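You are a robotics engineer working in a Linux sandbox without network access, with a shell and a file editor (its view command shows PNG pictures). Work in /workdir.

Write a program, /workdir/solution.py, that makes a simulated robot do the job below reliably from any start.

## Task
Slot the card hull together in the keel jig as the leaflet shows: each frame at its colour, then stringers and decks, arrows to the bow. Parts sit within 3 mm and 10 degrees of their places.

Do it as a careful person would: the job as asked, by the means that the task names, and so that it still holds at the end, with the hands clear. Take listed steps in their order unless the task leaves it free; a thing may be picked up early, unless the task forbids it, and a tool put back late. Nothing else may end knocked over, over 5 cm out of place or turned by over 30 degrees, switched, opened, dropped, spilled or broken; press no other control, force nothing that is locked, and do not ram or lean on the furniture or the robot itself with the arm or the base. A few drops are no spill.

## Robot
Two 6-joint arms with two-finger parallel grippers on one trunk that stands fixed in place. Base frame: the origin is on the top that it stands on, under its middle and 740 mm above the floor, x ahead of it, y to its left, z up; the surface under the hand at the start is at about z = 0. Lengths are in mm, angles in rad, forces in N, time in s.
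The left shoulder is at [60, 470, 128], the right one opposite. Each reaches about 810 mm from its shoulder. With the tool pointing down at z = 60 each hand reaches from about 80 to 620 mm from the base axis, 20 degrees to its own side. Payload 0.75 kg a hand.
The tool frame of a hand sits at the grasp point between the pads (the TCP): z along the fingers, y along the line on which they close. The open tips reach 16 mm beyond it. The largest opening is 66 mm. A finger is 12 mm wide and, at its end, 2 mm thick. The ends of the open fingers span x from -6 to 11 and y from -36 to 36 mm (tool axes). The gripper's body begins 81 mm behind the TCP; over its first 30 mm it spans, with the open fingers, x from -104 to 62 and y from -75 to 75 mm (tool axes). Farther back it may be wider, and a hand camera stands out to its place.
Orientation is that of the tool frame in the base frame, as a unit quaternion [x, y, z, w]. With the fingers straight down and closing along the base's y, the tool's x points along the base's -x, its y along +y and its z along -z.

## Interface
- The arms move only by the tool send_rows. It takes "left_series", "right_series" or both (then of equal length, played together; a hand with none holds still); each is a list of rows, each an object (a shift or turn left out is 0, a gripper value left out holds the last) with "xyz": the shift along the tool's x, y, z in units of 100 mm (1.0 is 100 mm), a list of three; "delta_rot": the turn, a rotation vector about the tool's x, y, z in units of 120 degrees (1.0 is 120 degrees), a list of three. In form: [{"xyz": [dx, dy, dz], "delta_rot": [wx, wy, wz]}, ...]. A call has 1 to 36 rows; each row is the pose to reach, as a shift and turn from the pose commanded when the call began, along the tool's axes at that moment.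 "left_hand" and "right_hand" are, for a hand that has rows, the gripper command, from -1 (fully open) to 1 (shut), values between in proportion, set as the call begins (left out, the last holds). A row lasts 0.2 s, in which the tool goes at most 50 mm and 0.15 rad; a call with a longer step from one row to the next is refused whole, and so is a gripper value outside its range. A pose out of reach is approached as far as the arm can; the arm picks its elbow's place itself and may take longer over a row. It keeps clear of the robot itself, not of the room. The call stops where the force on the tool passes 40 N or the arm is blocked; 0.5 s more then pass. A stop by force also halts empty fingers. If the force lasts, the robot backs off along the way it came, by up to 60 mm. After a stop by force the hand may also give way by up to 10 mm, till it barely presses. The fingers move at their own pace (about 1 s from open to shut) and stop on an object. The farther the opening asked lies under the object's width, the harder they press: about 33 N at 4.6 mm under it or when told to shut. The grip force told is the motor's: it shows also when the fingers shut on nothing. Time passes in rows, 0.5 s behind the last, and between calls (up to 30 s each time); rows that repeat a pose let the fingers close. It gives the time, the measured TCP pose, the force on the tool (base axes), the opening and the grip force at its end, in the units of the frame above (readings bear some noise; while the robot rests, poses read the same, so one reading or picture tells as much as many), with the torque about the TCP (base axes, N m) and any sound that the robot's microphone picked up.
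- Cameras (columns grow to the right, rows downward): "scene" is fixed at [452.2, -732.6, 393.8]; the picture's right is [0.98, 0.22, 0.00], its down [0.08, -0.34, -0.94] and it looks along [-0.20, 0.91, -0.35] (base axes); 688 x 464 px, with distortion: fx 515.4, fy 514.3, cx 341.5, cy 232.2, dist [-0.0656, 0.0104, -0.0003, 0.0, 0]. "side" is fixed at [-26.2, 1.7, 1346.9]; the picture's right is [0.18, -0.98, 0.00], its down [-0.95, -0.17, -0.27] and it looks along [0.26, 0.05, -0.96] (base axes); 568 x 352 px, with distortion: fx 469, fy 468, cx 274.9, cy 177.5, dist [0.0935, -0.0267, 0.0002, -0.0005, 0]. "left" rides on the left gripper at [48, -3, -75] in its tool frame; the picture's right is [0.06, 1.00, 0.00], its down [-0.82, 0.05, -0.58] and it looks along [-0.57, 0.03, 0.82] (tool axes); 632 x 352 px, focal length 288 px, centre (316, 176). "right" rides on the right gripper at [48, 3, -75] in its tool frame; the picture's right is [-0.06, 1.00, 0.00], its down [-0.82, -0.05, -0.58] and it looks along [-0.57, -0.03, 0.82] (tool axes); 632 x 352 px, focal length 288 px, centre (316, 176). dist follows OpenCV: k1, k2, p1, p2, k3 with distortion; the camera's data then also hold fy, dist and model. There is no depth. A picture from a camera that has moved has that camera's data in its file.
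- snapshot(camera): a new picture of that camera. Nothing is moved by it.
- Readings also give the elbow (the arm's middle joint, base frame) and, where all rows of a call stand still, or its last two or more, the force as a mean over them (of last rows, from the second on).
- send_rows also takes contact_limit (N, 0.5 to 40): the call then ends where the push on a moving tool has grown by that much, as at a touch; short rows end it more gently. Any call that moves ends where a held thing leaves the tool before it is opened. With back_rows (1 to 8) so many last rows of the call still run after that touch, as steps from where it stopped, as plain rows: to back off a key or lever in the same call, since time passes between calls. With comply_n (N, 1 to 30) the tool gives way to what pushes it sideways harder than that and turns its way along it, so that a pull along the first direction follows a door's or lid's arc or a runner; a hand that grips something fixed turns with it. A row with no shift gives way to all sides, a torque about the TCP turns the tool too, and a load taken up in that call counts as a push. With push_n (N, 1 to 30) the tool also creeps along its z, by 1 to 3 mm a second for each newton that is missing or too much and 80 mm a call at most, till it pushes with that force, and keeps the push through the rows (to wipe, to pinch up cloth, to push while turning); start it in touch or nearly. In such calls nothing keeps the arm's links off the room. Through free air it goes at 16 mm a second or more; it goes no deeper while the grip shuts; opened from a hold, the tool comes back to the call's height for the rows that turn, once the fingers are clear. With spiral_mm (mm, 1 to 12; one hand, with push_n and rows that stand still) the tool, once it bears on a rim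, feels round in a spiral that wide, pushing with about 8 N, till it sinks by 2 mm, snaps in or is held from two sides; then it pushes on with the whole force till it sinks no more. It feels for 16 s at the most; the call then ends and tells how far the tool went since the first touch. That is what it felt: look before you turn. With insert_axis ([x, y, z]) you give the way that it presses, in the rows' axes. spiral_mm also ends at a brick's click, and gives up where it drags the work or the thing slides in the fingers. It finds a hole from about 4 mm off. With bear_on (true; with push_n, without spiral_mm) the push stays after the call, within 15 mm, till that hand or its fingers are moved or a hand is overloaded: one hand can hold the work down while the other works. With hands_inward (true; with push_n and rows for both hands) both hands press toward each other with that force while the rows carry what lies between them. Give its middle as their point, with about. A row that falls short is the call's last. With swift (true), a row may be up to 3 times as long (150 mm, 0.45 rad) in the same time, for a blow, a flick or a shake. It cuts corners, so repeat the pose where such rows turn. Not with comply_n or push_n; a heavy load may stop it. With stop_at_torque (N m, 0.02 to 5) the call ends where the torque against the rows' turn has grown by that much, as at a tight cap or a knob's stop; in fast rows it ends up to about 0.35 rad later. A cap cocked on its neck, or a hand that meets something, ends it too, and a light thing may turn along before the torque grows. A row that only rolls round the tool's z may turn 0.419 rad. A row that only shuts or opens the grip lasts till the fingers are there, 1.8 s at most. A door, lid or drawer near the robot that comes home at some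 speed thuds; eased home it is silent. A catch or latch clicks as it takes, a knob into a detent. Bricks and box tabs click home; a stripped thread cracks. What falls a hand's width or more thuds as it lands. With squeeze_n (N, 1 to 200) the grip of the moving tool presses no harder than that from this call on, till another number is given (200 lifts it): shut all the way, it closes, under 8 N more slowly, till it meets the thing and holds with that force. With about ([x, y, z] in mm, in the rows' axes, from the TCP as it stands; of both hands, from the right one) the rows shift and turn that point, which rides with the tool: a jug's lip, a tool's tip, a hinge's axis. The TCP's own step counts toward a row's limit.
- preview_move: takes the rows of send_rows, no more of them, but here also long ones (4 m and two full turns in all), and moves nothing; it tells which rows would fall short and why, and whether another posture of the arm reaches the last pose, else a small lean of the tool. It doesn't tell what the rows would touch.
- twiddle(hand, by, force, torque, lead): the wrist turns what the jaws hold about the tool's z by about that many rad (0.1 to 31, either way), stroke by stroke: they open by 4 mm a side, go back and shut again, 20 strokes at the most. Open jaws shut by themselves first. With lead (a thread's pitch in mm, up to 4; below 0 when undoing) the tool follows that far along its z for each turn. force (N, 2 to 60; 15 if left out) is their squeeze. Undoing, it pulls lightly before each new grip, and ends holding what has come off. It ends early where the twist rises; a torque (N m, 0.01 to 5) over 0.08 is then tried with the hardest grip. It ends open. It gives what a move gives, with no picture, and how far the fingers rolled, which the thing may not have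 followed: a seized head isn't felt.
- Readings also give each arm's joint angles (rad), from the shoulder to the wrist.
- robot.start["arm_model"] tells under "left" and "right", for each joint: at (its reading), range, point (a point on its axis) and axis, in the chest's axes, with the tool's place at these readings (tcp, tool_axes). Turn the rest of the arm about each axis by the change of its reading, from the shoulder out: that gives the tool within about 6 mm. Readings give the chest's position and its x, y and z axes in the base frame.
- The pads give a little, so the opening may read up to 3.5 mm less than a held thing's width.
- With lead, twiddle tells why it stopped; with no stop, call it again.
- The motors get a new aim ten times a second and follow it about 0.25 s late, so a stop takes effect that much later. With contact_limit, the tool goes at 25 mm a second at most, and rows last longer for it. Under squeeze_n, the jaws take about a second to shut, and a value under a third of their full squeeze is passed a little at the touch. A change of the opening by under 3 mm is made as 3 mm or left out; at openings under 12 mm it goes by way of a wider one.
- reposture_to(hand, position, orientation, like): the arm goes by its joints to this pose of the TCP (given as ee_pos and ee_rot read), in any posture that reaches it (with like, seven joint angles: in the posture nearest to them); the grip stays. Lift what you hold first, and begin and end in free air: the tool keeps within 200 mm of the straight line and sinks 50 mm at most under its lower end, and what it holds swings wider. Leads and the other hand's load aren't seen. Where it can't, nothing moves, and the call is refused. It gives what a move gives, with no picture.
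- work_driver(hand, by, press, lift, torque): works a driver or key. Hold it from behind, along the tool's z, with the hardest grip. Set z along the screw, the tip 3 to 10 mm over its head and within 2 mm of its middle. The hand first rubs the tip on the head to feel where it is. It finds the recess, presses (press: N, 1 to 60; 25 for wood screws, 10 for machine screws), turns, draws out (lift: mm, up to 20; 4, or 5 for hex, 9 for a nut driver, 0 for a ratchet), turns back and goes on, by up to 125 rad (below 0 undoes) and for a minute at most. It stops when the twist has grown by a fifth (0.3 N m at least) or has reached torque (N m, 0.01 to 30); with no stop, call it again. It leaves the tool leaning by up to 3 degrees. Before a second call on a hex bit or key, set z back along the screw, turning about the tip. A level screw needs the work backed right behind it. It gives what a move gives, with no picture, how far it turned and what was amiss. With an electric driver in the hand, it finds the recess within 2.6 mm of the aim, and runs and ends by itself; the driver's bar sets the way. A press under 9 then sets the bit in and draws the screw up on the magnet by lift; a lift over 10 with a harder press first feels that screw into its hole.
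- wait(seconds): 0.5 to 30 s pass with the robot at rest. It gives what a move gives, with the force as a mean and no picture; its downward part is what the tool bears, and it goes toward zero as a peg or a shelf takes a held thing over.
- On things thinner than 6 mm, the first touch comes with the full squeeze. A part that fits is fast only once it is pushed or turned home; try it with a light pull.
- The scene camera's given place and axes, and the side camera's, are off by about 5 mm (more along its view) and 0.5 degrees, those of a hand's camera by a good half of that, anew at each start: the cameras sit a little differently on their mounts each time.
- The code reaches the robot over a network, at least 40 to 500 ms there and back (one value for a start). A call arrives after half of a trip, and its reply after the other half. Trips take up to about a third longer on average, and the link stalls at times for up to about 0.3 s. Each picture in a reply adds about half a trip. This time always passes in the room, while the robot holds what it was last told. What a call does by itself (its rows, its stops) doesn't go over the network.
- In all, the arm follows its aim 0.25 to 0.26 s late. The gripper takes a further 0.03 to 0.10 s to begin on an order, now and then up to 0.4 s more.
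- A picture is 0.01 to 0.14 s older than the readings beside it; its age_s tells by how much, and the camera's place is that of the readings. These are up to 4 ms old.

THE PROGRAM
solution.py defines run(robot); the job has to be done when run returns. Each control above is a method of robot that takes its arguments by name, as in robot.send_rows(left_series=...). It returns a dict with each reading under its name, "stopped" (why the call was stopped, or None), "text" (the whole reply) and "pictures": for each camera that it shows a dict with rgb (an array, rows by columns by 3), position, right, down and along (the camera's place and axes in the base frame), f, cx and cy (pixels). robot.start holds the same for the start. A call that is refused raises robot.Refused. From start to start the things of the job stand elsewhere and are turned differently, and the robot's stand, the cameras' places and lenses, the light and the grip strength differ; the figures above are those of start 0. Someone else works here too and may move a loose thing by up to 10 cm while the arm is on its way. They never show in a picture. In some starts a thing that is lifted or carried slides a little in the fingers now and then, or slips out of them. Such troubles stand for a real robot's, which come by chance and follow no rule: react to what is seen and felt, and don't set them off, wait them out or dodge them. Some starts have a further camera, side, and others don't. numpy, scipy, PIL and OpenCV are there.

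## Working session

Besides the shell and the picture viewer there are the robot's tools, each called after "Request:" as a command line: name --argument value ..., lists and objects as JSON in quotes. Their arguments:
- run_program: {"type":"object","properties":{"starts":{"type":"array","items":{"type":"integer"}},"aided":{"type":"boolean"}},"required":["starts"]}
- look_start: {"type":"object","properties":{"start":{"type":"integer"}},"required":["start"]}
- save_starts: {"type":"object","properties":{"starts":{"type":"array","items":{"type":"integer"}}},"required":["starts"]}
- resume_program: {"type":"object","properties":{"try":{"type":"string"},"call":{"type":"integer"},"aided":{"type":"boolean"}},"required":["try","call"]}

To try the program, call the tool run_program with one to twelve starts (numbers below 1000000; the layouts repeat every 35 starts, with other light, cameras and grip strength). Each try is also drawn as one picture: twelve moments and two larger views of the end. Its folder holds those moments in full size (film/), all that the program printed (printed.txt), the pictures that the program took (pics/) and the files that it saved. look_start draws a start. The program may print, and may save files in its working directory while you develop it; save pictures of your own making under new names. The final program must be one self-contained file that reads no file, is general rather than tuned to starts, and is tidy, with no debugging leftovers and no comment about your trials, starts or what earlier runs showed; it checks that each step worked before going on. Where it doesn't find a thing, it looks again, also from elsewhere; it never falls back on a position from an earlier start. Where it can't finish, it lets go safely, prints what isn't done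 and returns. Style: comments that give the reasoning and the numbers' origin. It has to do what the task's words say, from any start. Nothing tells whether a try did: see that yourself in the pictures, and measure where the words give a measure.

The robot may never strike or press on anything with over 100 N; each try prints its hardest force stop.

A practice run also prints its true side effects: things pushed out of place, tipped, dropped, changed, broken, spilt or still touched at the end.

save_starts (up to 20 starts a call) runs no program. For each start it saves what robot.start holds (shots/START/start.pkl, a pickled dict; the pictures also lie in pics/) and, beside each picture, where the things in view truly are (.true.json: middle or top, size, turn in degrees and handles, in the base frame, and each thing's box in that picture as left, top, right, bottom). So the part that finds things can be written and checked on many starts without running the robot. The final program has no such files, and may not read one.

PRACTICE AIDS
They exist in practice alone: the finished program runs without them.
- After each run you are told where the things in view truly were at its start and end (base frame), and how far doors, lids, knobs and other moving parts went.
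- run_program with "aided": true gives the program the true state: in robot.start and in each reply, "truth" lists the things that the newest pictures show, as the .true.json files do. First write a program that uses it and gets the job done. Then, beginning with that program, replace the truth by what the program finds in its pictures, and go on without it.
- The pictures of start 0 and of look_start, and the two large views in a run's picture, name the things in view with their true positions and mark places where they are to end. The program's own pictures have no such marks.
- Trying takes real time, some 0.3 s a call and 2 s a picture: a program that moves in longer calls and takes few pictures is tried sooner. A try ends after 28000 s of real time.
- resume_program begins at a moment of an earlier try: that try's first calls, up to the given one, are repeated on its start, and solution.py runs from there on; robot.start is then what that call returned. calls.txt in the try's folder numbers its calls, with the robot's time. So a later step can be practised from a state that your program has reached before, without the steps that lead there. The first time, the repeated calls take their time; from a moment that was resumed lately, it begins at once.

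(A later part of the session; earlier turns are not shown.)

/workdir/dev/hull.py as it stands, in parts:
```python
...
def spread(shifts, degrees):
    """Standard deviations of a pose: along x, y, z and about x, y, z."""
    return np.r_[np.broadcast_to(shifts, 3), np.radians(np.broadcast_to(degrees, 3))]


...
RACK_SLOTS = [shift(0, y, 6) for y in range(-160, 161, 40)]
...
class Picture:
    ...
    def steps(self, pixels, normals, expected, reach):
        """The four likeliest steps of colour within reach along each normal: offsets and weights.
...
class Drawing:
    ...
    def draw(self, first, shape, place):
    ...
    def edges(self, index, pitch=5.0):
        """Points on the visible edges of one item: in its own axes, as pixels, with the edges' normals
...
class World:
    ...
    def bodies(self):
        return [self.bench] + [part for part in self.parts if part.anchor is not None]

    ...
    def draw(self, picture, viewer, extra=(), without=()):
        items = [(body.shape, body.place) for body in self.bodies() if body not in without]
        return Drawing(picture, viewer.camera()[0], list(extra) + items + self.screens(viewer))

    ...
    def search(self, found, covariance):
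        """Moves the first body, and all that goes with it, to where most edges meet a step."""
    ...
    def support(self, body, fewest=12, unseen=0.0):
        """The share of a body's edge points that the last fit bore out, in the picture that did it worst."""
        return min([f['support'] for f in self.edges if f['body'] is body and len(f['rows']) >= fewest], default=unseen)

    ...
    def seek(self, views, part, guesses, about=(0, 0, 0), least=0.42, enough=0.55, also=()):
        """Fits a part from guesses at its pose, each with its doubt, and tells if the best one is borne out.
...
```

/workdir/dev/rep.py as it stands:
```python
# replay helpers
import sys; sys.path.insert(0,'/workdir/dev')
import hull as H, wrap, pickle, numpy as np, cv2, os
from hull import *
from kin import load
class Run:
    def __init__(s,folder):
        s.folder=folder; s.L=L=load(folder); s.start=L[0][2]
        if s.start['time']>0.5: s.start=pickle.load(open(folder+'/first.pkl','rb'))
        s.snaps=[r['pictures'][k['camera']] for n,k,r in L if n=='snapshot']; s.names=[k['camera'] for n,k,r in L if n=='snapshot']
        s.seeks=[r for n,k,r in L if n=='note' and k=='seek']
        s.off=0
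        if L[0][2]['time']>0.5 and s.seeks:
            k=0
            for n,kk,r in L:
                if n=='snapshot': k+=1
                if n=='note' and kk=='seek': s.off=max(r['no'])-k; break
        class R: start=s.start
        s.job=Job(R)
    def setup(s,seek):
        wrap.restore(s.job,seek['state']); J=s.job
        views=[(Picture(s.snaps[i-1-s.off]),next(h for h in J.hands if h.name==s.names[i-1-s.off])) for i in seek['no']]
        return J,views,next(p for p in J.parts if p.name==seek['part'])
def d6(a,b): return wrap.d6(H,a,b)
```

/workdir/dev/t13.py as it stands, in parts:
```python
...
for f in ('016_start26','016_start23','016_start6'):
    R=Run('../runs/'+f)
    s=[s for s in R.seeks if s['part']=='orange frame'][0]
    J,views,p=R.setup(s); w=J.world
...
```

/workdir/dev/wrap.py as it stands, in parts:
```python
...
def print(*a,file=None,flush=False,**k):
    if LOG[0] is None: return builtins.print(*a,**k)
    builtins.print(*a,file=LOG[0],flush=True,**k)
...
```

View /workdir/v/a.png

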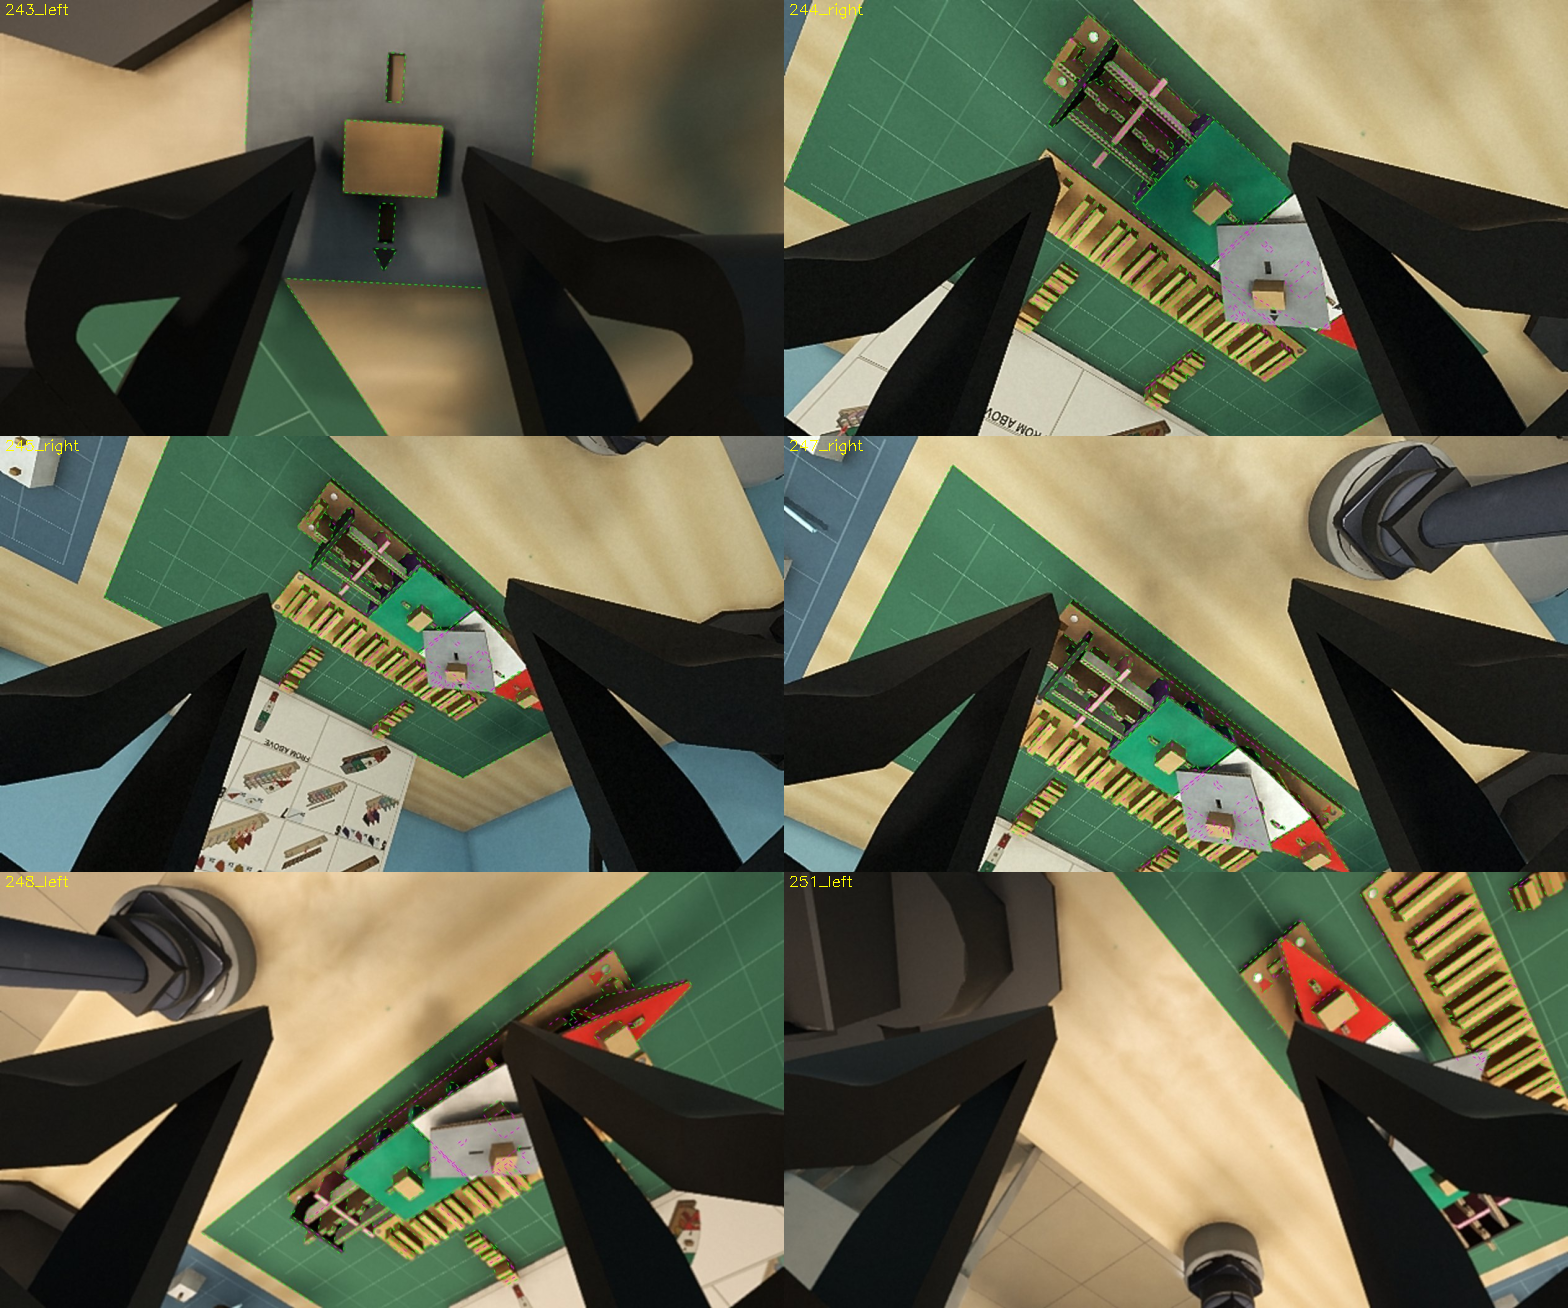

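```bash
cd /workdir; awk '/FIT_IN.*far/{f=1} /FIT_IN.*near/{f=0} f' runs/016_start25/log.txt | cut -c1-215 | sed -E 's/see ([0-9]+r [0-9]+l).*\| hull/see \1 hull/' | awk 'NR<=62 || /^[A-Z]/' | head -110
```

```text
FIT_IN [c313] far stringer
   445.6 c314 r  6 to [-192.8 -209.6  158.9] miss [ 0.2 -0.6  0.5  0.1  0.3  0.1] open 65.6 grip 0.1 F [ 3. 13.  2.]
PICK [c314] left far stringer  grasp [0. 0. 8.] z [0.0, -0.34, -0.94]
   448.4 c315 l 10 to [ 73.4  16.1 115. ] miss [-0.4  0.6 -1.   0.1 -0.2  0.1] open 65.9 grip 0.0 F [-20.  17.  -5.]
      see 125l 0.66/657 0.1s (1.3 0.1) | far 0.63/71 by [0.3 1.2 0.  0.1 0.  0.2] at [74.1 15.   5.8] 0.0
   450.8 c317 l  6 to [73.7 17.3 54.8] miss [-0.5  1.1 -1.4  0.2  0.  -0.1] open 22.4 grip 0.0 F [ 0. -2.  6.]
      see 126l 0.67/448 0.2s (0.3 0.1) | far 0.63/95 by [-0.   0.   0.1  0.   0.  -0. ] at [74.1 15.1  5.9] 0.0
   452.8 c319 l  4 to [73.7 17.4 29.9] miss [-0.6  0.7  0.2  0.2  0.3  0.1] open 22.4 grip 0.0 F [ 3. -3.  6.]
      see 127l 0.65/372 0.1s (0.3 0.0)
   455.0 c321 l  6 to [72.7 16.6 30.2] miss [ 0.4  1.4  0.8 -0.  -0.2 -0.1] open 2.9 grip 23.9 F [-10.   9.  -0.]
   457.0 c322 l  5 to [73.1 18.  56. ] miss [ 0.4 -0.4 -1.   0.1  0.1 -0.4] open 2.9 grip 24.4 F [-0. -1. -8.]
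   459.1 c323 l  7 to [ 73.6  17.6 125. ] miss [-0.3 -0.1 -0.6 -0.  -0.2 -0.1] open 2.9 grip 23.7 F [ 0. -1. -9.]
   461.8 c324 l 10 to [-96.2 -36.9 123.1] miss [-0.4  0.3  0.  -0.  -0.1 -0. ] open 2.9 grip 23.7 F [ 11. -18.  -0.]
   462.8 c325 r  1 to [-192.8 -209.6  158.9] miss [ 0.4 -1.  -0.3 -0.1  0.   0.3] open 65.6 grip 0.0 F [ -1. -11.  -6.]
      see 128r 129l hull [-0.   0.5 -0.1 -0.2] | far 0.46/80 0.46/83 by [-0.  -1.   0.1  0.4 -0.1  0.8] off [-0.3 -1.8 50.2  0.5  0.2  0.6]
      see 128r 129l hull [-0.   0.6 -0.1 -0.2] | far 0.44/94 0.45/71 by [ 0.  -4.3  0.1  0.3 -0.1  0.8] off [-0.2 -5.2 50.1  0.4  0.2  0.7]
      see 128r 129l hull [-0.   0.6 -0.1 -0.2] | far 0.47/74 0.47/82 by [-0.1  1.7 -0.1  0.1 -0.2  0.7] off [-0.3  0.9 50.   0.3  0.1  0.6]
      see 128r 129l hull [-0.   0.6 -0.1 -0.2] | far 0.45/90 0.47/82 by [ 0.  -1.7  0.3  0.5 -0.1  0.7] off [-0.2 -2.5 50.4  0.6  0.2  0.6]
SET_IN [c327] left far stringer
   467.2 c328 l  6 to [-96.1 -38.6  95.2] miss [-0.3  0.3 -0.3 -0.1  0.2  0.4] open 2.9 grip 24.4 F [ 2. -2.  6.]
      see 130r 131l hull [ 0.   0.5 -0.1 -0.2] | far 0.51/81 0.51/77 by [ 0.1 -2.8  0.4  0.5 -0.1  0.3] off [-0.5 -3.2 21.2  0.5  0.2  0.6]
      see 130r 131l hull [ 0.   0.5 -0.1 -0.2] | far 0.65/83 0.49/74 by [ 0.1 -3.5  0.4  0.5 -0.1  0.2] off [-0.5 -3.9 21.2  0.5  0.2  0.5]
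      see 130r 131l hull [ 0.   0.5 -0.1 -0.3] | far 0.46/83 0.50/75 by [ 0.1 -2.4  0.4  0.5 -0.1  0.3] off [-0.5 -2.9 21.2  0.4  0.2  0.5]
      see 130r 131l hull [ 0.   0.5 -0.1 -0.2] | far 0.44/86 0.52/80 by [ 0.1 -3.1  0.4  0.5 -0.1  0.2] off [-0.5 -3.5 21.2  0.4  0.2  0.5]
   470.9 c331 l  2 to [-96.1 -35.7  94.8] miss [-0.7 -1.1 -0.4  0.1  0.2 -0. ] open 2.9 grip 23.7 F [ 10. -19.  -2.]
   473.5 c332 l  5 to [-96.1 -35.7  78.8] miss [ 0.9 -0.5  2.9 -0.3 -0.  -0. ] open 2.9 grip 23.8 F [ 1. -1.  8.]
      see 132r 133l hull [-0.2  0.5 -0.1  1.8] | far 0.49/76 0.51/87 by [ 0.  -3.6  0.  -2.  -0.2  0.2] off [-0.4 -5.2  8.5 -2.3 -2.2  0.3]
      see 132r 133l hull [-0.2  0.5 -0.1  1.8] | far 0.50/77 0.53/87 by [ 0.  -1.4 -0.2 -2.3 -0.2  0.3] off [-0.3 -3.   8.2 -2.5 -2.3  0.3]
      see 132r 133l hull [-0.2  0.5 -0.1  1.9] | far 0.54/75 0.53/84 by [ 0.  -0.5 -0.1 -2.  -0.2  0.2] off [-0.3 -2.1  8.3 -2.2 -2.2  0.3]
      see 132r 133l hull [-0.2  0.5 -0.1  1.8] | far 0.61/72 0.52/87 by [ 0.  -0.6 -0.1 -2.1 -0.2  0.2] off [-0.4 -2.2  8.3 -2.3 -2.3  0.3]
   477.1 c335 l  4 to [-94.1 -36.   94.2] miss [-0.4 -0.   0.7 -0.   0.2  0.1] open 2.9 grip 24.0 F [-11.  17.  -3.]
      see 134r 135l hull [-0.2  0.4 -0.1 -0.2] | far 0.51/83 0.51/86 by [-0.  -0.9 -0.2 -0.6 -0.  -0.1] off [ 0.8 -1.8 21.  -0.6  2.4 -0. ]
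      see 134r 135l hull [-0.2  0.4 -0.1 -0.2] | far 0.55/84 0.50/87 by [-0.  -3.   0.  -0.5 -0.  -0.1] off [ 0.8 -3.8 21.2 -0.5  2.3 -0.1]
      see 134r 135l hull [-0.2  0.4 -0.1 -0.2] | far 0.47/84 0.50/86 by [-0.  -0.7 -0.1 -0.6  0.  -0.1] off [ 0.8 -1.5 21.  -0.7  2.4 -0. ]
      see 134r 135l hull [-0.2  0.4 -0.1 -0.2] | far 0.50/81 0.50/86 by [ 0.  -0.8 -0.  -0.5 -0.  -0. ] off [ 0.8 -1.6 21.1 -0.5  2.4 -0. ]
   480.7 c338 l  2 to [-96.2 -35.5  95.2] miss [ 0.2  1.1 -0.9  0.1  0.4  0. ] open 2.9 grip 23.9 F [ 11. -19.  -1.]
   483.3 c339 l  5 to [-96.1 -34.5  79.2] miss [ 0.8 -1.   2.  -0.5 -0.2  0.1] open 2.9 grip 23.6 F [ 1. -3.  7.]
   484.8 c340 l  4 to [-96.1 -34.5  72.2] miss [ 2.3 -1.8  5.2 -0.8 -0.4  0. ] open 2.9 grip 23.9 F [ 5. -8. 13.]
      see 136r 137l hull [-0.2  0.5 -0.1  2.2] | far 0.50/75 0.52/77 by [ 0.2 -1.3  0.7 -2.7 -0.1 -0. ] off [ 1.2 -3.7  5.1 -3.3 -2.8  0. ]
      see 136r 137l hull [-0.3  0.5 -0.1  2.2] | far 0.50/74 0.52/80 by [ 0.2 -1.7  0.7 -2.8 -0.1 -0. ] off [ 1.2 -4.   5.1 -3.4 -2.8  0. ]
      see 136r 137l hull [-0.3  0.5 -0.1  2.2] | far 0.60/66 0.53/79 by [ 0.1  9.7 -0.2 -3.  -0.  -0. ] off [ 1.2  7.4  4.1 -3.6 -2.8  0. ]
      see 136r 137l hull [-0.3  0.5 -0.1  2.2] | far 0.55/73 0.53/81 by [ 0.1  0.5 -0.1 -3.3 -0.1  0. ] off [ 1.2 -1.9  4.3 -3.9 -2.8  0.1]
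   488.5 c343 l  4 to [-93.9 -37.3  94.4] miss [-0.5 -0.3  1.   0.2 -0.1 -0.1] open 2.9 grip 23.8 F [-10.  19.  -3.]
      see 138r 139l hull [-0.2  0.4 -0.1 -0.1] | far 0.50/85 0.52/93 by [ 0.1 -3.8  0.7 -0.  -0.2 -0.1] off [ 1.  -5.  22.1  0.3  2.1 -0.3]
      see 138r 139l hull [-0.2  0.4 -0.1 -0.1] | far 0.53/86 0.51/92 by [-0.  -4.6  0.6 -0.1 -0.  -0. ] off [ 0.9 -5.8 22.   0.2  2.3 -0.2]
      see 138r 139l hull [-0.2  0.4 -0.1 -0.1] | far 0.61/86 0.52/93 by [-0.  -4.6  0.6 -0.  -0.  -0. ] off [ 0.9 -5.8 22.1  0.3  2.3 -0.2]
      see 138r 139l hull [-0.2  0.4 -0.1 -0.1] | far 0.52/81 0.51/91 by [ 0.1  0.1  0.6 -0.2 -0.2 -0.1] off [ 1.  -1.1 22.1  0.2  2.1 -0.3]
   492.2 c346 l  3 to [-96.2 -32.8  94.7] miss [ 0.4  0.4 -0.6  0.  -0.2 -0.2] open 2.9 grip 24.0 F [ 12. -21.  -0.]
   494.9 c347 l  5 to [-96.7 -31.6  78.7] miss [ 0.9 -0.6  2.7 -0.5 -0.1  0.2] open 2.9 grip 24.3 F [ 2. -2.  7.]
      see 140r 141l hull [-0.2  0.3 -0.1  1.1] | far 0.62/75 0.51/97 by [ 0.1 -1.8  0.1 -2.1 -0.4  0.1] off [-0.5 -2.5  8.4 -2.5 -1.5  0.4]
      see 140r 141l hull [-0.1  0.3 -0.1  1.1] | far 0.54/76 0.49/94 by [-0.  -2.1  0.1 -2.1 -0.1  0.2] off [-0.6 -2.7  8.4 -2.4 -1.2  0.4]
      see 140r 141l hull [-0.2  0.3 -0.1  1.1] | far 0.80/80 0.48/84 by [  0.  -10.6   0.4  -2.1  -0.2   0.1] off [ -0.5 -11.3   8.7  -2.4  -1.3   0.4]
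      see 140r 141l hull [-0.2  0.3 -0.1  1.1] | far 0.47/76 0.51/98 by [ 0.1 -3.   0.3 -2.  -0.5  0. ] off [-0.4 -3.6  8.6 -2.3 -1.6  0.3]
   498.4 c350 l  4 to [-94.8 -31.9  94.4] miss [-0.2 -0.3  0.1 -0.1 -0.1  0.2] open 2.9 grip 23.8 F [-10.  18.  -3.]
      see 142r 143l hull [-0.2  0.2 -0.1 -0.1] | far 0.59/78 0.47/86 by [-0.  -1.7  0.5 -0.  -0.  -0.1] off [ 0.8 -3.2 21.3 -0.1  1.2 -0. ]
      see 142r 143l hull [-0.2  0.2 -0.1 -0.1] | far 0.56/84 0.52/96 by [ 0.1 -3.4  1.   0.3  0.  -0.3] off [ 1.  -4.9 21.8  0.3  1.2 -0.2]
      see 142r 143l hull [-0.2  0.3 -0.1 -0.2] | far 0.53/84 0.47/88 by [ 0.1 -3.3  1.1  0.4  0.1 -0.2] off [ 0.9 -4.8 21.9  0.3  1.3 -0.1]
      see 142r 143l hull [-0.2  0.3 -0.1 -0.2] | far 0.55/86 0.48/81 by [ 0.1 -5.   0.4 -0.3  0.1 -0.5] off [ 1.  -6.6 21.2 -0.4  1.4 -0.4]
   502.7 c353 l  3 to [-96.4 -28.5  93.8] miss [ 0.2 -0.1 -1.   0.2  0.2 -0.2] open 2.9 grip 23.8 F [ 12. -21.  -1.]
   505.4 c354 l  5 to [-96.5 -27.3  77.8] miss [-0.   0.2  0.3  0.   0.1  0. ] open 2.9 grip 24.0 F [ 0. -2.  6.]
   506.6 c355 l  3 to [-96.6 -27.3  70.8] miss [ 1.5  0.1  2.5 -0.4 -0.5  0.1] open 2.9 grip 24.0 F [ 4. -7.  9.]
      see 144r 145l hull [-0.2 -0.  -0.1  1.3] | far 0.65/55 0.54/97 by [-0.   0.5 -0.4 -0.6 -0.1 -0.3] off [ 0.4  0.9  0.7 -0.9 -1.9 -0.3]
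FEEL_IN [c378] left far stringer  
TROUBLE the far stringer does not go in
RECOVER [c382] far stringer
FIT_IN [c383] far stringer
SET_IN [c387] left far stringer
FEEL_IN [c414] left far stringer  
FEEL_IN [c437] left far stringer  
FEEL_IN [c440] left far stringer  
TROUBLE the far stringer does not go in
RECOVER [c444] far stringer
PUT_BACK [c445] far stringer
SET_DOWN [c447] left far stringer  grasp [77.1 15.1 21.9] z [-0.02, 0.01, 1.0]
TROUBLE the far stringer does not come to rest
RECOVER [c452] far stringer
FIT_IN [c453] far stringer
SET_IN [c457] left far stringer
TROUBLE the left arm stopped: stopped in row 22 (left hand): the force on the tool passed its limit at 40 N (the readings are from after the stop); the commanded pose is now the measured one
RECOVER [c461] far stringer
PUT_BACK [c463] far stringer
SET_DOWN [c465] left far stringer  grasp [77.1 15.1 21.9] z [-0.02, 0.01, 1.0]
TROUBLE the far stringer does not come to rest
RECOVER [c470] far stringer
FIT_IN [c472] far stringer
TROUBLE the cameras do not make out the far stringer in the hand
RECOVER [c476] far stringer
PUT_BACK [c476] far stringer
SET_DOWN [c478] left far stringer  grasp [77.1 15.1 21.9] z [-0.02, 0.01, 1.0]
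TROUBLE the far stringer does not come to rest
RECOVER [c483] far stringer
FIT_IN [c484] far stringer
TROUBLE the cameras do not make out the far stringer in the hand
RECOVER [c488] far stringer
PUT_BACK [c488] far stringer
SET_DOWN [c490] left far stringer  grasp [77.1 15.1 21.9] z [-0.02, 0.01, 1.0]
TROUBLE the far stringer does not come to rest
RECOVER [c495] far stringer
FIT_IN [c496] far stringer
SET_IN [c500] left far stringer
TROUBLE the cameras do not make out the far stringer in the hand
RECOVER [c510] far stringer
PUT_BACK [c511] far stringer
SET_DOWN [c513] left far stringer  grasp [77.1 15.1 21.9] z [-0.02, 0.01, 1.0]
LET_GO [c518] left far stringer
FIT_IN [c523] far stringer
PICK [c523] left far stringer  grasp [ 0. 84.  8.] z [0.0, 0.0, -1.0]
SET_IN [c538] left far stringer
LET_GO [c546] left far stringer keel
```

```bash
cd /workdir; awk '/SET_IN .c331/{f=1} /LET_GO/{f=0} f' runs/016_start27/log.txt | cut -c1-215 | sed -E 's/see ([0-9]+r [0-9]+l).*\| hull/see \1 hull/' | head -34; python3 - <<'E'
import re,glob,numpy as np
# y offsets of the stringers in their rests as believed at the pick
for f in sorted(glob.glob('runs/01[56]_*/log.txt')):
    t=open(f).read(); out=[]
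    for n in('far','near'):
        m=re.search(r'PICK \[c\d+\] (\w+) %s stringer +grasp \[(.*?)\].*\n.*\n.*\| %s ([\d.]+).* at \[(.*?)\]'%(n,n),t)
        if m: out.append(f"{m[1][0]} g{m[2].split()[1]:>5} s {m[3]} y {m[4].split()[1]:>5}")
    print(f[5:-8],*out,sep=' | ')
E
```

```text
SET_IN [c331] left far stringer
   473.6 c332 l  6 to [-96.1   7.3  94.1] miss [-0.2  0.4 -0.1  0.   0.3 -0. ] open 2.8 grip 31.2 F [ 2. -2.  6.]
      see 130r 131l hull [-0.1  0.6 -0.1 -0. ] | far 0.77/81 0.61/83 by [ 0.1 -0.3  0.3  0.2 -0.1  0.1] off [-0.6  2.4 20.9  0.2  0.3 -0. ]
   475.8 c335 l  2 to [-96.    7.6  93.6] miss [ 0.2 -0.1 -0.3  0.1  0.1  0.1] open 2.8 grip 30.6 F [-5.  9. -0.]
   477.9 c336 l  5 to [-96.    7.6  77.6] miss [-0.1  1.4 -0.5 -0.1 -0.   0.2] open 2.8 grip 31.2 F [ 2. -2.  7.]
   479.1 c337 l  3 to [-96.    7.6  70.6] miss [ 0.4  0.3  1.2 -0.3 -0.3  0.1] open 2.8 grip 31.1 F [ 4. -2.  8.]
      see 132r 133l hull [-0.1  0.7 -0.1  0.5] | far 0.63/52 0.81/95 by [-0.1  0.1 -0.   0.2 -0.1 -0.1] off [ 0.3  2.2 -0.4 -0.2 -1.  -0. ]
   482.4 c340 l  5 to [-95.5   7.6  93.3] miss [-0.2 -0.1  0.4 -0.1 -0.2  0.2] open 2.8 grip 30.7 F [-1. -0. -9.]
      see 134r 135l hull [-0.1  0.7 -0.1 -0.1] | far 0.80/84 0.61/78 by [ 0.1 -0.2 -0.2 -0.1 -0.   0.1] off [ 0.4  1.3 21.3 -0.2  0.4  0.3]
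   485.0 c343 l  2 to [-96.1   7.7  93.8] miss [ 1.7 -1.5  1.5 -0.2 -0.1 -0. ] open 2.8 grip 31.1 F [-8. 11. -1.]
   487.1 c344 l  6 to [-96.3   6.6  77.8] miss [-0.6  0.6  0.1 -0.2  0.1  0.2] open 2.8 grip 31.2 F [ 4. -3.  7.]
   488.3 c345 l  3 to [-96.3   6.6  70.8] miss [-0.2  0.7  1.4 -0.2 -0.4 -0.1] open 2.8 grip 31.2 F [-1.  2.  5.]
      see 136r 137l hull [-0.2  0.7 -0.1 -0.1] | far 0.76/55 0.80/96 by [ 0.  -3.3  0.7  0.6 -0.  -0. ] off [-0.4 -1.8  0.1  0.4 -0.4 -0.2]
   491.5 c348 l  5 to [-96.2  11.2  92.6] miss [-0.5 -0.4  2.3 -0.3 -0.2  0. ] open 2.8 grip 30.8 F [-1.  0. -9.]
      see 138r 139l hull [-0.   0.7 -0.1  0.2] | far 0.57/81 0.61/93 by [-0.   3.  -0.3 -0.3 -0.1 -0. ] off [-1.3  4.3 23.4 -0.5 -0.6 -0.2]
   494.3 c351 l  3 to [-95.8   8.1  93. ] miss [-0.3  0.4  0.3  0.1 -0.1 -0.3] open 2.8 grip 31.2 F [-10.  15.  -2.]
   496.3 c352 l  6 to [-95.7   7.9  77. ] miss [-1.   0.6 -0.7  0.   0.1 -0.2] open 2.8 grip 30.9 F [ 2. -2.  7.]
   497.6 c353 l  3 to [-95.7   7.9  70. ] miss [ 0.1  0.6  2.2 -0.3 -0.2 -0.4] open 2.8 grip 30.9 F [ 2. -3.  9.]
      see 140r 141l hull [-0.1  0.7 -0.1  0.1] | far 0.66/52 0.80/94 by [-0.   0.6 -0.  -0.2 -0.1 -0.1] off [-0.2  2.2  0.  -0.4 -0.1 -0.4]
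   500.9 c356 l  5 to [-95.9   7.5  93.2] miss [ 0.1  1.  -0.  -0.1 -0.2 -0.3] open 2.8 grip 30.9 F [  0.  -0. -10.]
      see 142r 143l hull [-0.2  0.7 -0.1  0. ] | far 0.75/84 0.62/92 by [ 0.1  0.  -0.2 -0.1 -0.1  0. ] off [-0.3  2.6 21.1 -0.1 -0.3 -0.4]
   503.5 c359 l  2 to [-96.    7.5  93.4] miss [-0.8  0.1  0.4  0.  -0.1 -0.1] open 2.8 grip 31.1 F [-8. 13. -1.]
   505.6 c360 l  6 to [-95.9   6.3  77.4] miss [-0.1  0.7 -0.7  0.2  0.  -0.1] open 2.8 grip 31.1 F [ 2. -2.  6.]
   506.8 c361 l  3 to [-95.9   6.3  70.4] miss [ 0.5  0.4  1.3 -0.1 -0.2 -0.2] open 2.8 grip 31.6 F [ 2. -3.  8.]
      see 144r 145l hull [-0.3  0.7 -0.1  0.5] | far 0.78/51 0.81/94 by [ 0.   0.3  0.2  0.1 -0.1 -0. ] off [ 0.1  1.3 -0.3 -0.1 -0.6 -0.1]
   510.3 c364 l  5 to [-95.6   7.3  93. ] miss [-0.3  1.2 -0.   0.1 -0.3 -0.3] open 2.8 grip 31.0 F [-1.  0. -9.]
      see 146r 147l hull [-0.2  0.7 -0.1 -0.1] | far 0.74/82 0.61/83 by [ 0.1 -0.6 -0.4 -0.2 -0.   0.1] off [-0.2  2.4 20.8 -0.1  0.3 -0.2]
   512.8 c367 l  2 to [-96.2   7.8  93.8] miss [-0.4 -0.2  0.4  0.1 -0.1  0.1] open 2.8 grip 31.2 F [-5.  9.  1.]
   514.9 c368 l  6 to [-96.    6.6  77.8] miss [-0.4  1.1 -0.7  0.1  0.1  0.1] open 2.8 grip 31.2 F [ 1. -2.  7.]
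   516.1 c369 l  3 to [-96.    6.6  70.8] miss [ 0.1  0.7  1.2 -0.1 -0.1  0.1] open 2.8 grip 30.6 F [ 2. -1.  9.]
      see 148r 149l hull [-0.3  0.8 -0.   0.3] | far 0.64/52 0.80/94 by [-0.1  0.6  0.2  0.1 -0.1 -0.1] off [ 0.   1.7 -0.5 -0.  -0.5  0.1]
   519.5 c372 l  5 to [-95.8   7.3  93.3] miss [ 0.7  0.3  0.3  0.1 -0.5 -0. ] open 2.8 grip 31.2 F [-1. -0. -9.]
      see 150r 151l hull [-0.2  0.7 -0.  -0.2] | far 0.79/84 0.61/82 by [ 0.1 -0.3 -0.1  0.  -0.   0.1] off [ 0.5  2.1 21.3  0.2 -0.  -0.1]
   522.0 c375 l  2 to [-96.2   7.6  93.6] miss [ 0.7 -2.2  1.8 -0.4 -0.2  0.2] open 2.8 grip 31.2 F [-1.  3.  4.]
015_start10 | l g  42. s 0.78 y  -0.1 | l g  42. s 0.76 y  -0.2
015_start14 | l g  42. s 0.82 y  -0.5 | l g  42. s 0.83 y  -0.1
015_start15 | l g   0. s 0.82 y   0.3 | l g  42. s 0.81 y   0.1
015_start16 | l g   0. s 0.78 y  -0.1 | l g  42. s 0.78 y  -0.2
015_start18 | l g   0. s 0.80 y   3.7 | l g  42. s 0.82 y   -0.
015_start19 | l g  84. s 0.79 y  -0.4 | l g  84. s 0.81 y   0.6
015_start20 | l g   0. s 0.81 y   0.3 | l g  42. s 0.81 y  -0.1
015_start21 | l g  84. s 0.82 y  -0.5 | l g  84. s 0.80 y   -0.
015_start22 | l g   0. s 0.78 y    0. | l g  42. s 0.79 y   -0.
015_start4 | l g  84. s 0.82 y  -0.4 | l g  84. s 0.81 y  -0.4
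015_start6 | l g  42. s 0.82 y   -0. | l g  42. s 0.81 y    0.
015_start8 | l g  84. s 0.82 y  -0.7 | l g  84. s 0.82 y   -0.
016_start18 | l g  42. s 0.83 y  -7.2 | l g  42. s 0.83 y  -0.1
016_start22 | l g  42. s 0.81 y  -0.1 | l g  42. s 0.80 y  -0.1
016_start23 | l g  42. s 0.81 y  -0.5 | l g  84. s 0.81 y   0.3
016_start24 | l g   0. s 0.83 y    0. | l g  42. s 0.82 y  -0.1
016_start25 | l g   0. s 0.63 y   15. | l g  84. s 0.79 y  -0.4
016_start26 | l g   0. s 0.83 y  -0.4 | l g   0. s 0.83 y   0.2
016_start27 | l g  42. s 0.83 y  -0.1 | l g  84. s 0.81 y   0.3
016_start28 | l g   0. s 0.84 y  -0.8 | l g   0. s 0.83 y    0.
016_start31 | l g  42. s 0.83 y  -0.3 | l g  42. s 0.82 y  -0.2
016_start33 | l g  42. s 0.83 y  -0.4 | l g  42. s 0.81 y  -0.2
016_start34 | l g  42. s 0.84 y  -0.6 | l g  42. s 0.84 y    0.
016_start6 | l g  42. s 0.82 y   -0. | l g  42. s 0.83 y   -0.
```

```bash
cd /workdir/dev; cat > t14.py <<'E'
from rep import *
np.set_printoptions(suppress=True,linewidth=220,precision=2)
for f in ('016_start23',):
    R=Run('../runs/'+f)
    s=[s for s in R.seeks if s['part']=='orange frame'][0]
    J,views,p=R.setup(s); w=J.world
    print(w.seek(views,p,[(RACK_SLOTS[7],spread((3,.3,.3),(1,.5,.3)))],least=0.1),d6(RACK_SLOTS[7],p.place),w.support(p))
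    pic=views[0][0]
    dr=w.draw(*views[0]); pts,pix,nr,ex,fe=dr.edges(w.bodies().index(p))
    off,wt=pic.steps(pix,nr,ex,4)
    for k in range(0,len(pts),2): print(pts[k].round(0),pix[k].round(0),nr[k].round(1),'exp',ex[k],'off',off[k,:2],'w',wt[k,:2],[pic.rgb[int(pix[k,1]+d*nr[k,1]+.5),int(pix[k,0]+d*nr[k,0]+.5)].tolist() for d in (-3,-1,1,3)])
E
python3 t14.py
```

```text
True [-0.13 -0.04  0.02  0.06 -0.06  0.07] 0.529041121577057
[32. -0. 50.] [313. 134.] [-0.1  1. ] exp [ 0.26 -0.54 -1.09] off [ 0.17 -3.  ] w [0.95 0.  ] [[248, 150, 55], [236, 152, 78], [138, 106, 79], [187, 168, 145]]
[26. -2. 50.] [311. 126.] [1.  0.1] exp [-0.26  0.54  1.09] off [-0.3 -3. ] w [0.97 0.  ] [[112, 106, 94], [152, 107, 71], [243, 149, 63], [246, 147, 52]]
[18. -2. 50.] [311. 115.] [1.  0.1] exp [0.07 0.86 1.17] off [-0.23 -3.  ] w [0.97 0.  ] [[58, 82, 63], [93, 80, 48], [223, 135, 61], [236, 131, 37]]
[10. -2. 50.] [312. 104.] [1.  0.1] exp [0.07 0.86 1.17] off [-0.45 -3.  ] w [0.98 0.  ] [[69, 102, 78], [127, 106, 68], [217, 122, 49], [225, 119, 36]]
[ 3. -2. 50.] [312.  94.] [1.  0.1] exp [0.07 0.86 1.17] off [-0.36 -3.  ] w [0.98 0.  ] [[68, 103, 80], [89, 103, 76], [179, 110, 61], [199, 100, 33]]
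[-3. -2. 50.] [313.  83.] [1.  0.1] exp [-0.6   0.39  0.78] off [-0.12 -4.  ] w [0.95 0.  ] [[93, 68, 41], [110, 75, 44], [173, 93, 40], [184, 89, 26]]
[-9. -2. 50.] [314.  72.] [1.  0.1] exp [-0.6   0.39  0.78] off [-0.2 -3. ] w [0.7 0. ] [[92, 55, 30], [116, 60, 25], [183, 93, 34], [186, 91, 27]]
[-14.  -2.  50.] [314.  62.] [1.  0.1] exp [-0.6   0.39  0.78] off [-0.28 -3.  ] w [0.15 0.  ] [[80, 50, 28], [80, 39, 9], [187, 102, 44], [194, 95, 26]]
[-19.  -2.  50.] [315.  51.] [1.  0.1] exp [-0.6   0.39  0.78] off [-3.  -2.5] w [0. 0.] [[77, 48, 28], [82, 33, 2], [207, 115, 48], [213, 110, 31]]
[-24.  -2.  50.] [316.  40.] [1.  0.1] exp [-0.6   0.39  0.78] off [-3.  -2.5] w [0. 0.] [[74, 45, 24], [110, 49, 6], [213, 112, 40], [211, 108, 30]]
[-29.  -2.  50.] [316.  30.] [1.  0.1] exp [-0.6   0.39  0.78] off [-3.  -2.5] w [0. 0.] [[64, 40, 24], [63, 25, 0], [202, 115, 53], [213, 109, 33]]
[30.  2. 50.] [317. 131.] [1.  0.1] exp [ 0.26 -0.54 -1.09] off [ 0.33 -4.  ] w [0.96 0.  ] [[248, 150, 55], [244, 153, 70], [154, 112, 78], [115, 112, 100]]
[21.  2. 50.] [318. 121.] [1.  0.1] exp [-0.07 -0.86 -1.17] off [ 0.8 -3. ] w [0.77 0.  ] [[241, 138, 43], [243, 145, 59], [114, 63, 25], [19, 18, 10]]
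[14.  2. 50.] [319. 110.] [1.  0.1] exp [-0.07 -0.86 -1.17] off [ 0.58 -3.  ] w [0.98 0.  ] [[229, 123, 33], [225, 127, 50], [126, 100, 62], [65, 95, 72]]
[ 7.  2. 50.] [320.  99.] [1.  0.1] exp [-0.07 -0.86 -1.17] off [ 0.46 -3.  ] w [0.98 0.  ] [[215, 111, 34], [210, 117, 48], [113, 99, 65], [65, 101, 77]]
[ 0.  2. 50.] [321.  89.] [1.  0.1] exp [-0.07 -0.86 -1.17] off [ 0.23 -3.  ] w [0.98 0.  ] [[191, 93, 28], [181, 97, 42], [94, 82, 52], [60, 92, 69]]
[-6.  2. 50.] [322.  78.] [1.  0.1] exp [ 0.6  -0.39 -0.78] off [ 0.61 -3.  ] w [0.07 0.  ] [[179, 85, 22], [178, 92, 36], [80, 37, 9], [39, 26, 13]]
[-12.   2.  50.] [323.  68.] [1.  0.1] exp [ 0.6  -0.39 -0.78] off [-3.  -2.5] w [0. 0.] [[196, 97, 30], [188, 98, 40], [65, 23, 0], [25, 15, 4]]
[-17.   2.  50.] [324.  57.] [1.  0.1] exp [ 0.6  -0.39 -0.78] off [-3.  -2.5] w [0. 0.] [[206, 104, 29], [200, 107, 43], [71, 27, 0], [28, 16, 6]]
[-22.   2.  50.] [325.  47.] [1.  0.1] exp [ 0.6  -0.39 -0.78] off [-3.  -2.5] w [0. 0.] [[211, 107, 31], [203, 109, 43], [66, 26, 0], [31, 20, 9]]
[-27.   2.  50.] [326.  36.] [1.  0.1] exp [ 0.6  -0.39 -0.78] off [-3.  -2.5] w [0. 0.] [[211, 108, 31], [205, 113, 48], [61, 20, 0], [18, 9, 1]]
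[-31.   2.  50.] [327.  25.] [1.  0.1] exp [ 0.6  -0.39 -0.78] off [-3.  -2.5] w [0. 0.] [[211, 109, 35], [206, 115, 50], [62, 22, 0], [16, 9, 0]]
[-31.  -2.  46.] [317.  19.] [1.  0.1] exp [-1.53  0.36  0.64] off [ 0.07 -3.  ] w [0.37 0.  ] [[62, 40, 23], [51, 22, 4], [93, 48, 17], [93, 43, 9]]
[-27.  -2.  26.] [318.   5.] [1.  0.1] exp [-1.53  0.36  0.64] off [-1.64  0.61] w [0.96 0.46] [[67, 44, 26], [45, 20, 3], [70, 35, 10], [80, 39, 10]]
[-29.   2.  36.] [327.  13.] [ 1. -0.] exp [ 1.53 -0.36 -0.64] off [ 0.27 -3.  ] w [0.27 0.  ] [[84, 40, 10], [75, 39, 15], [24, 10, 0], [18, 14, 5]]
```

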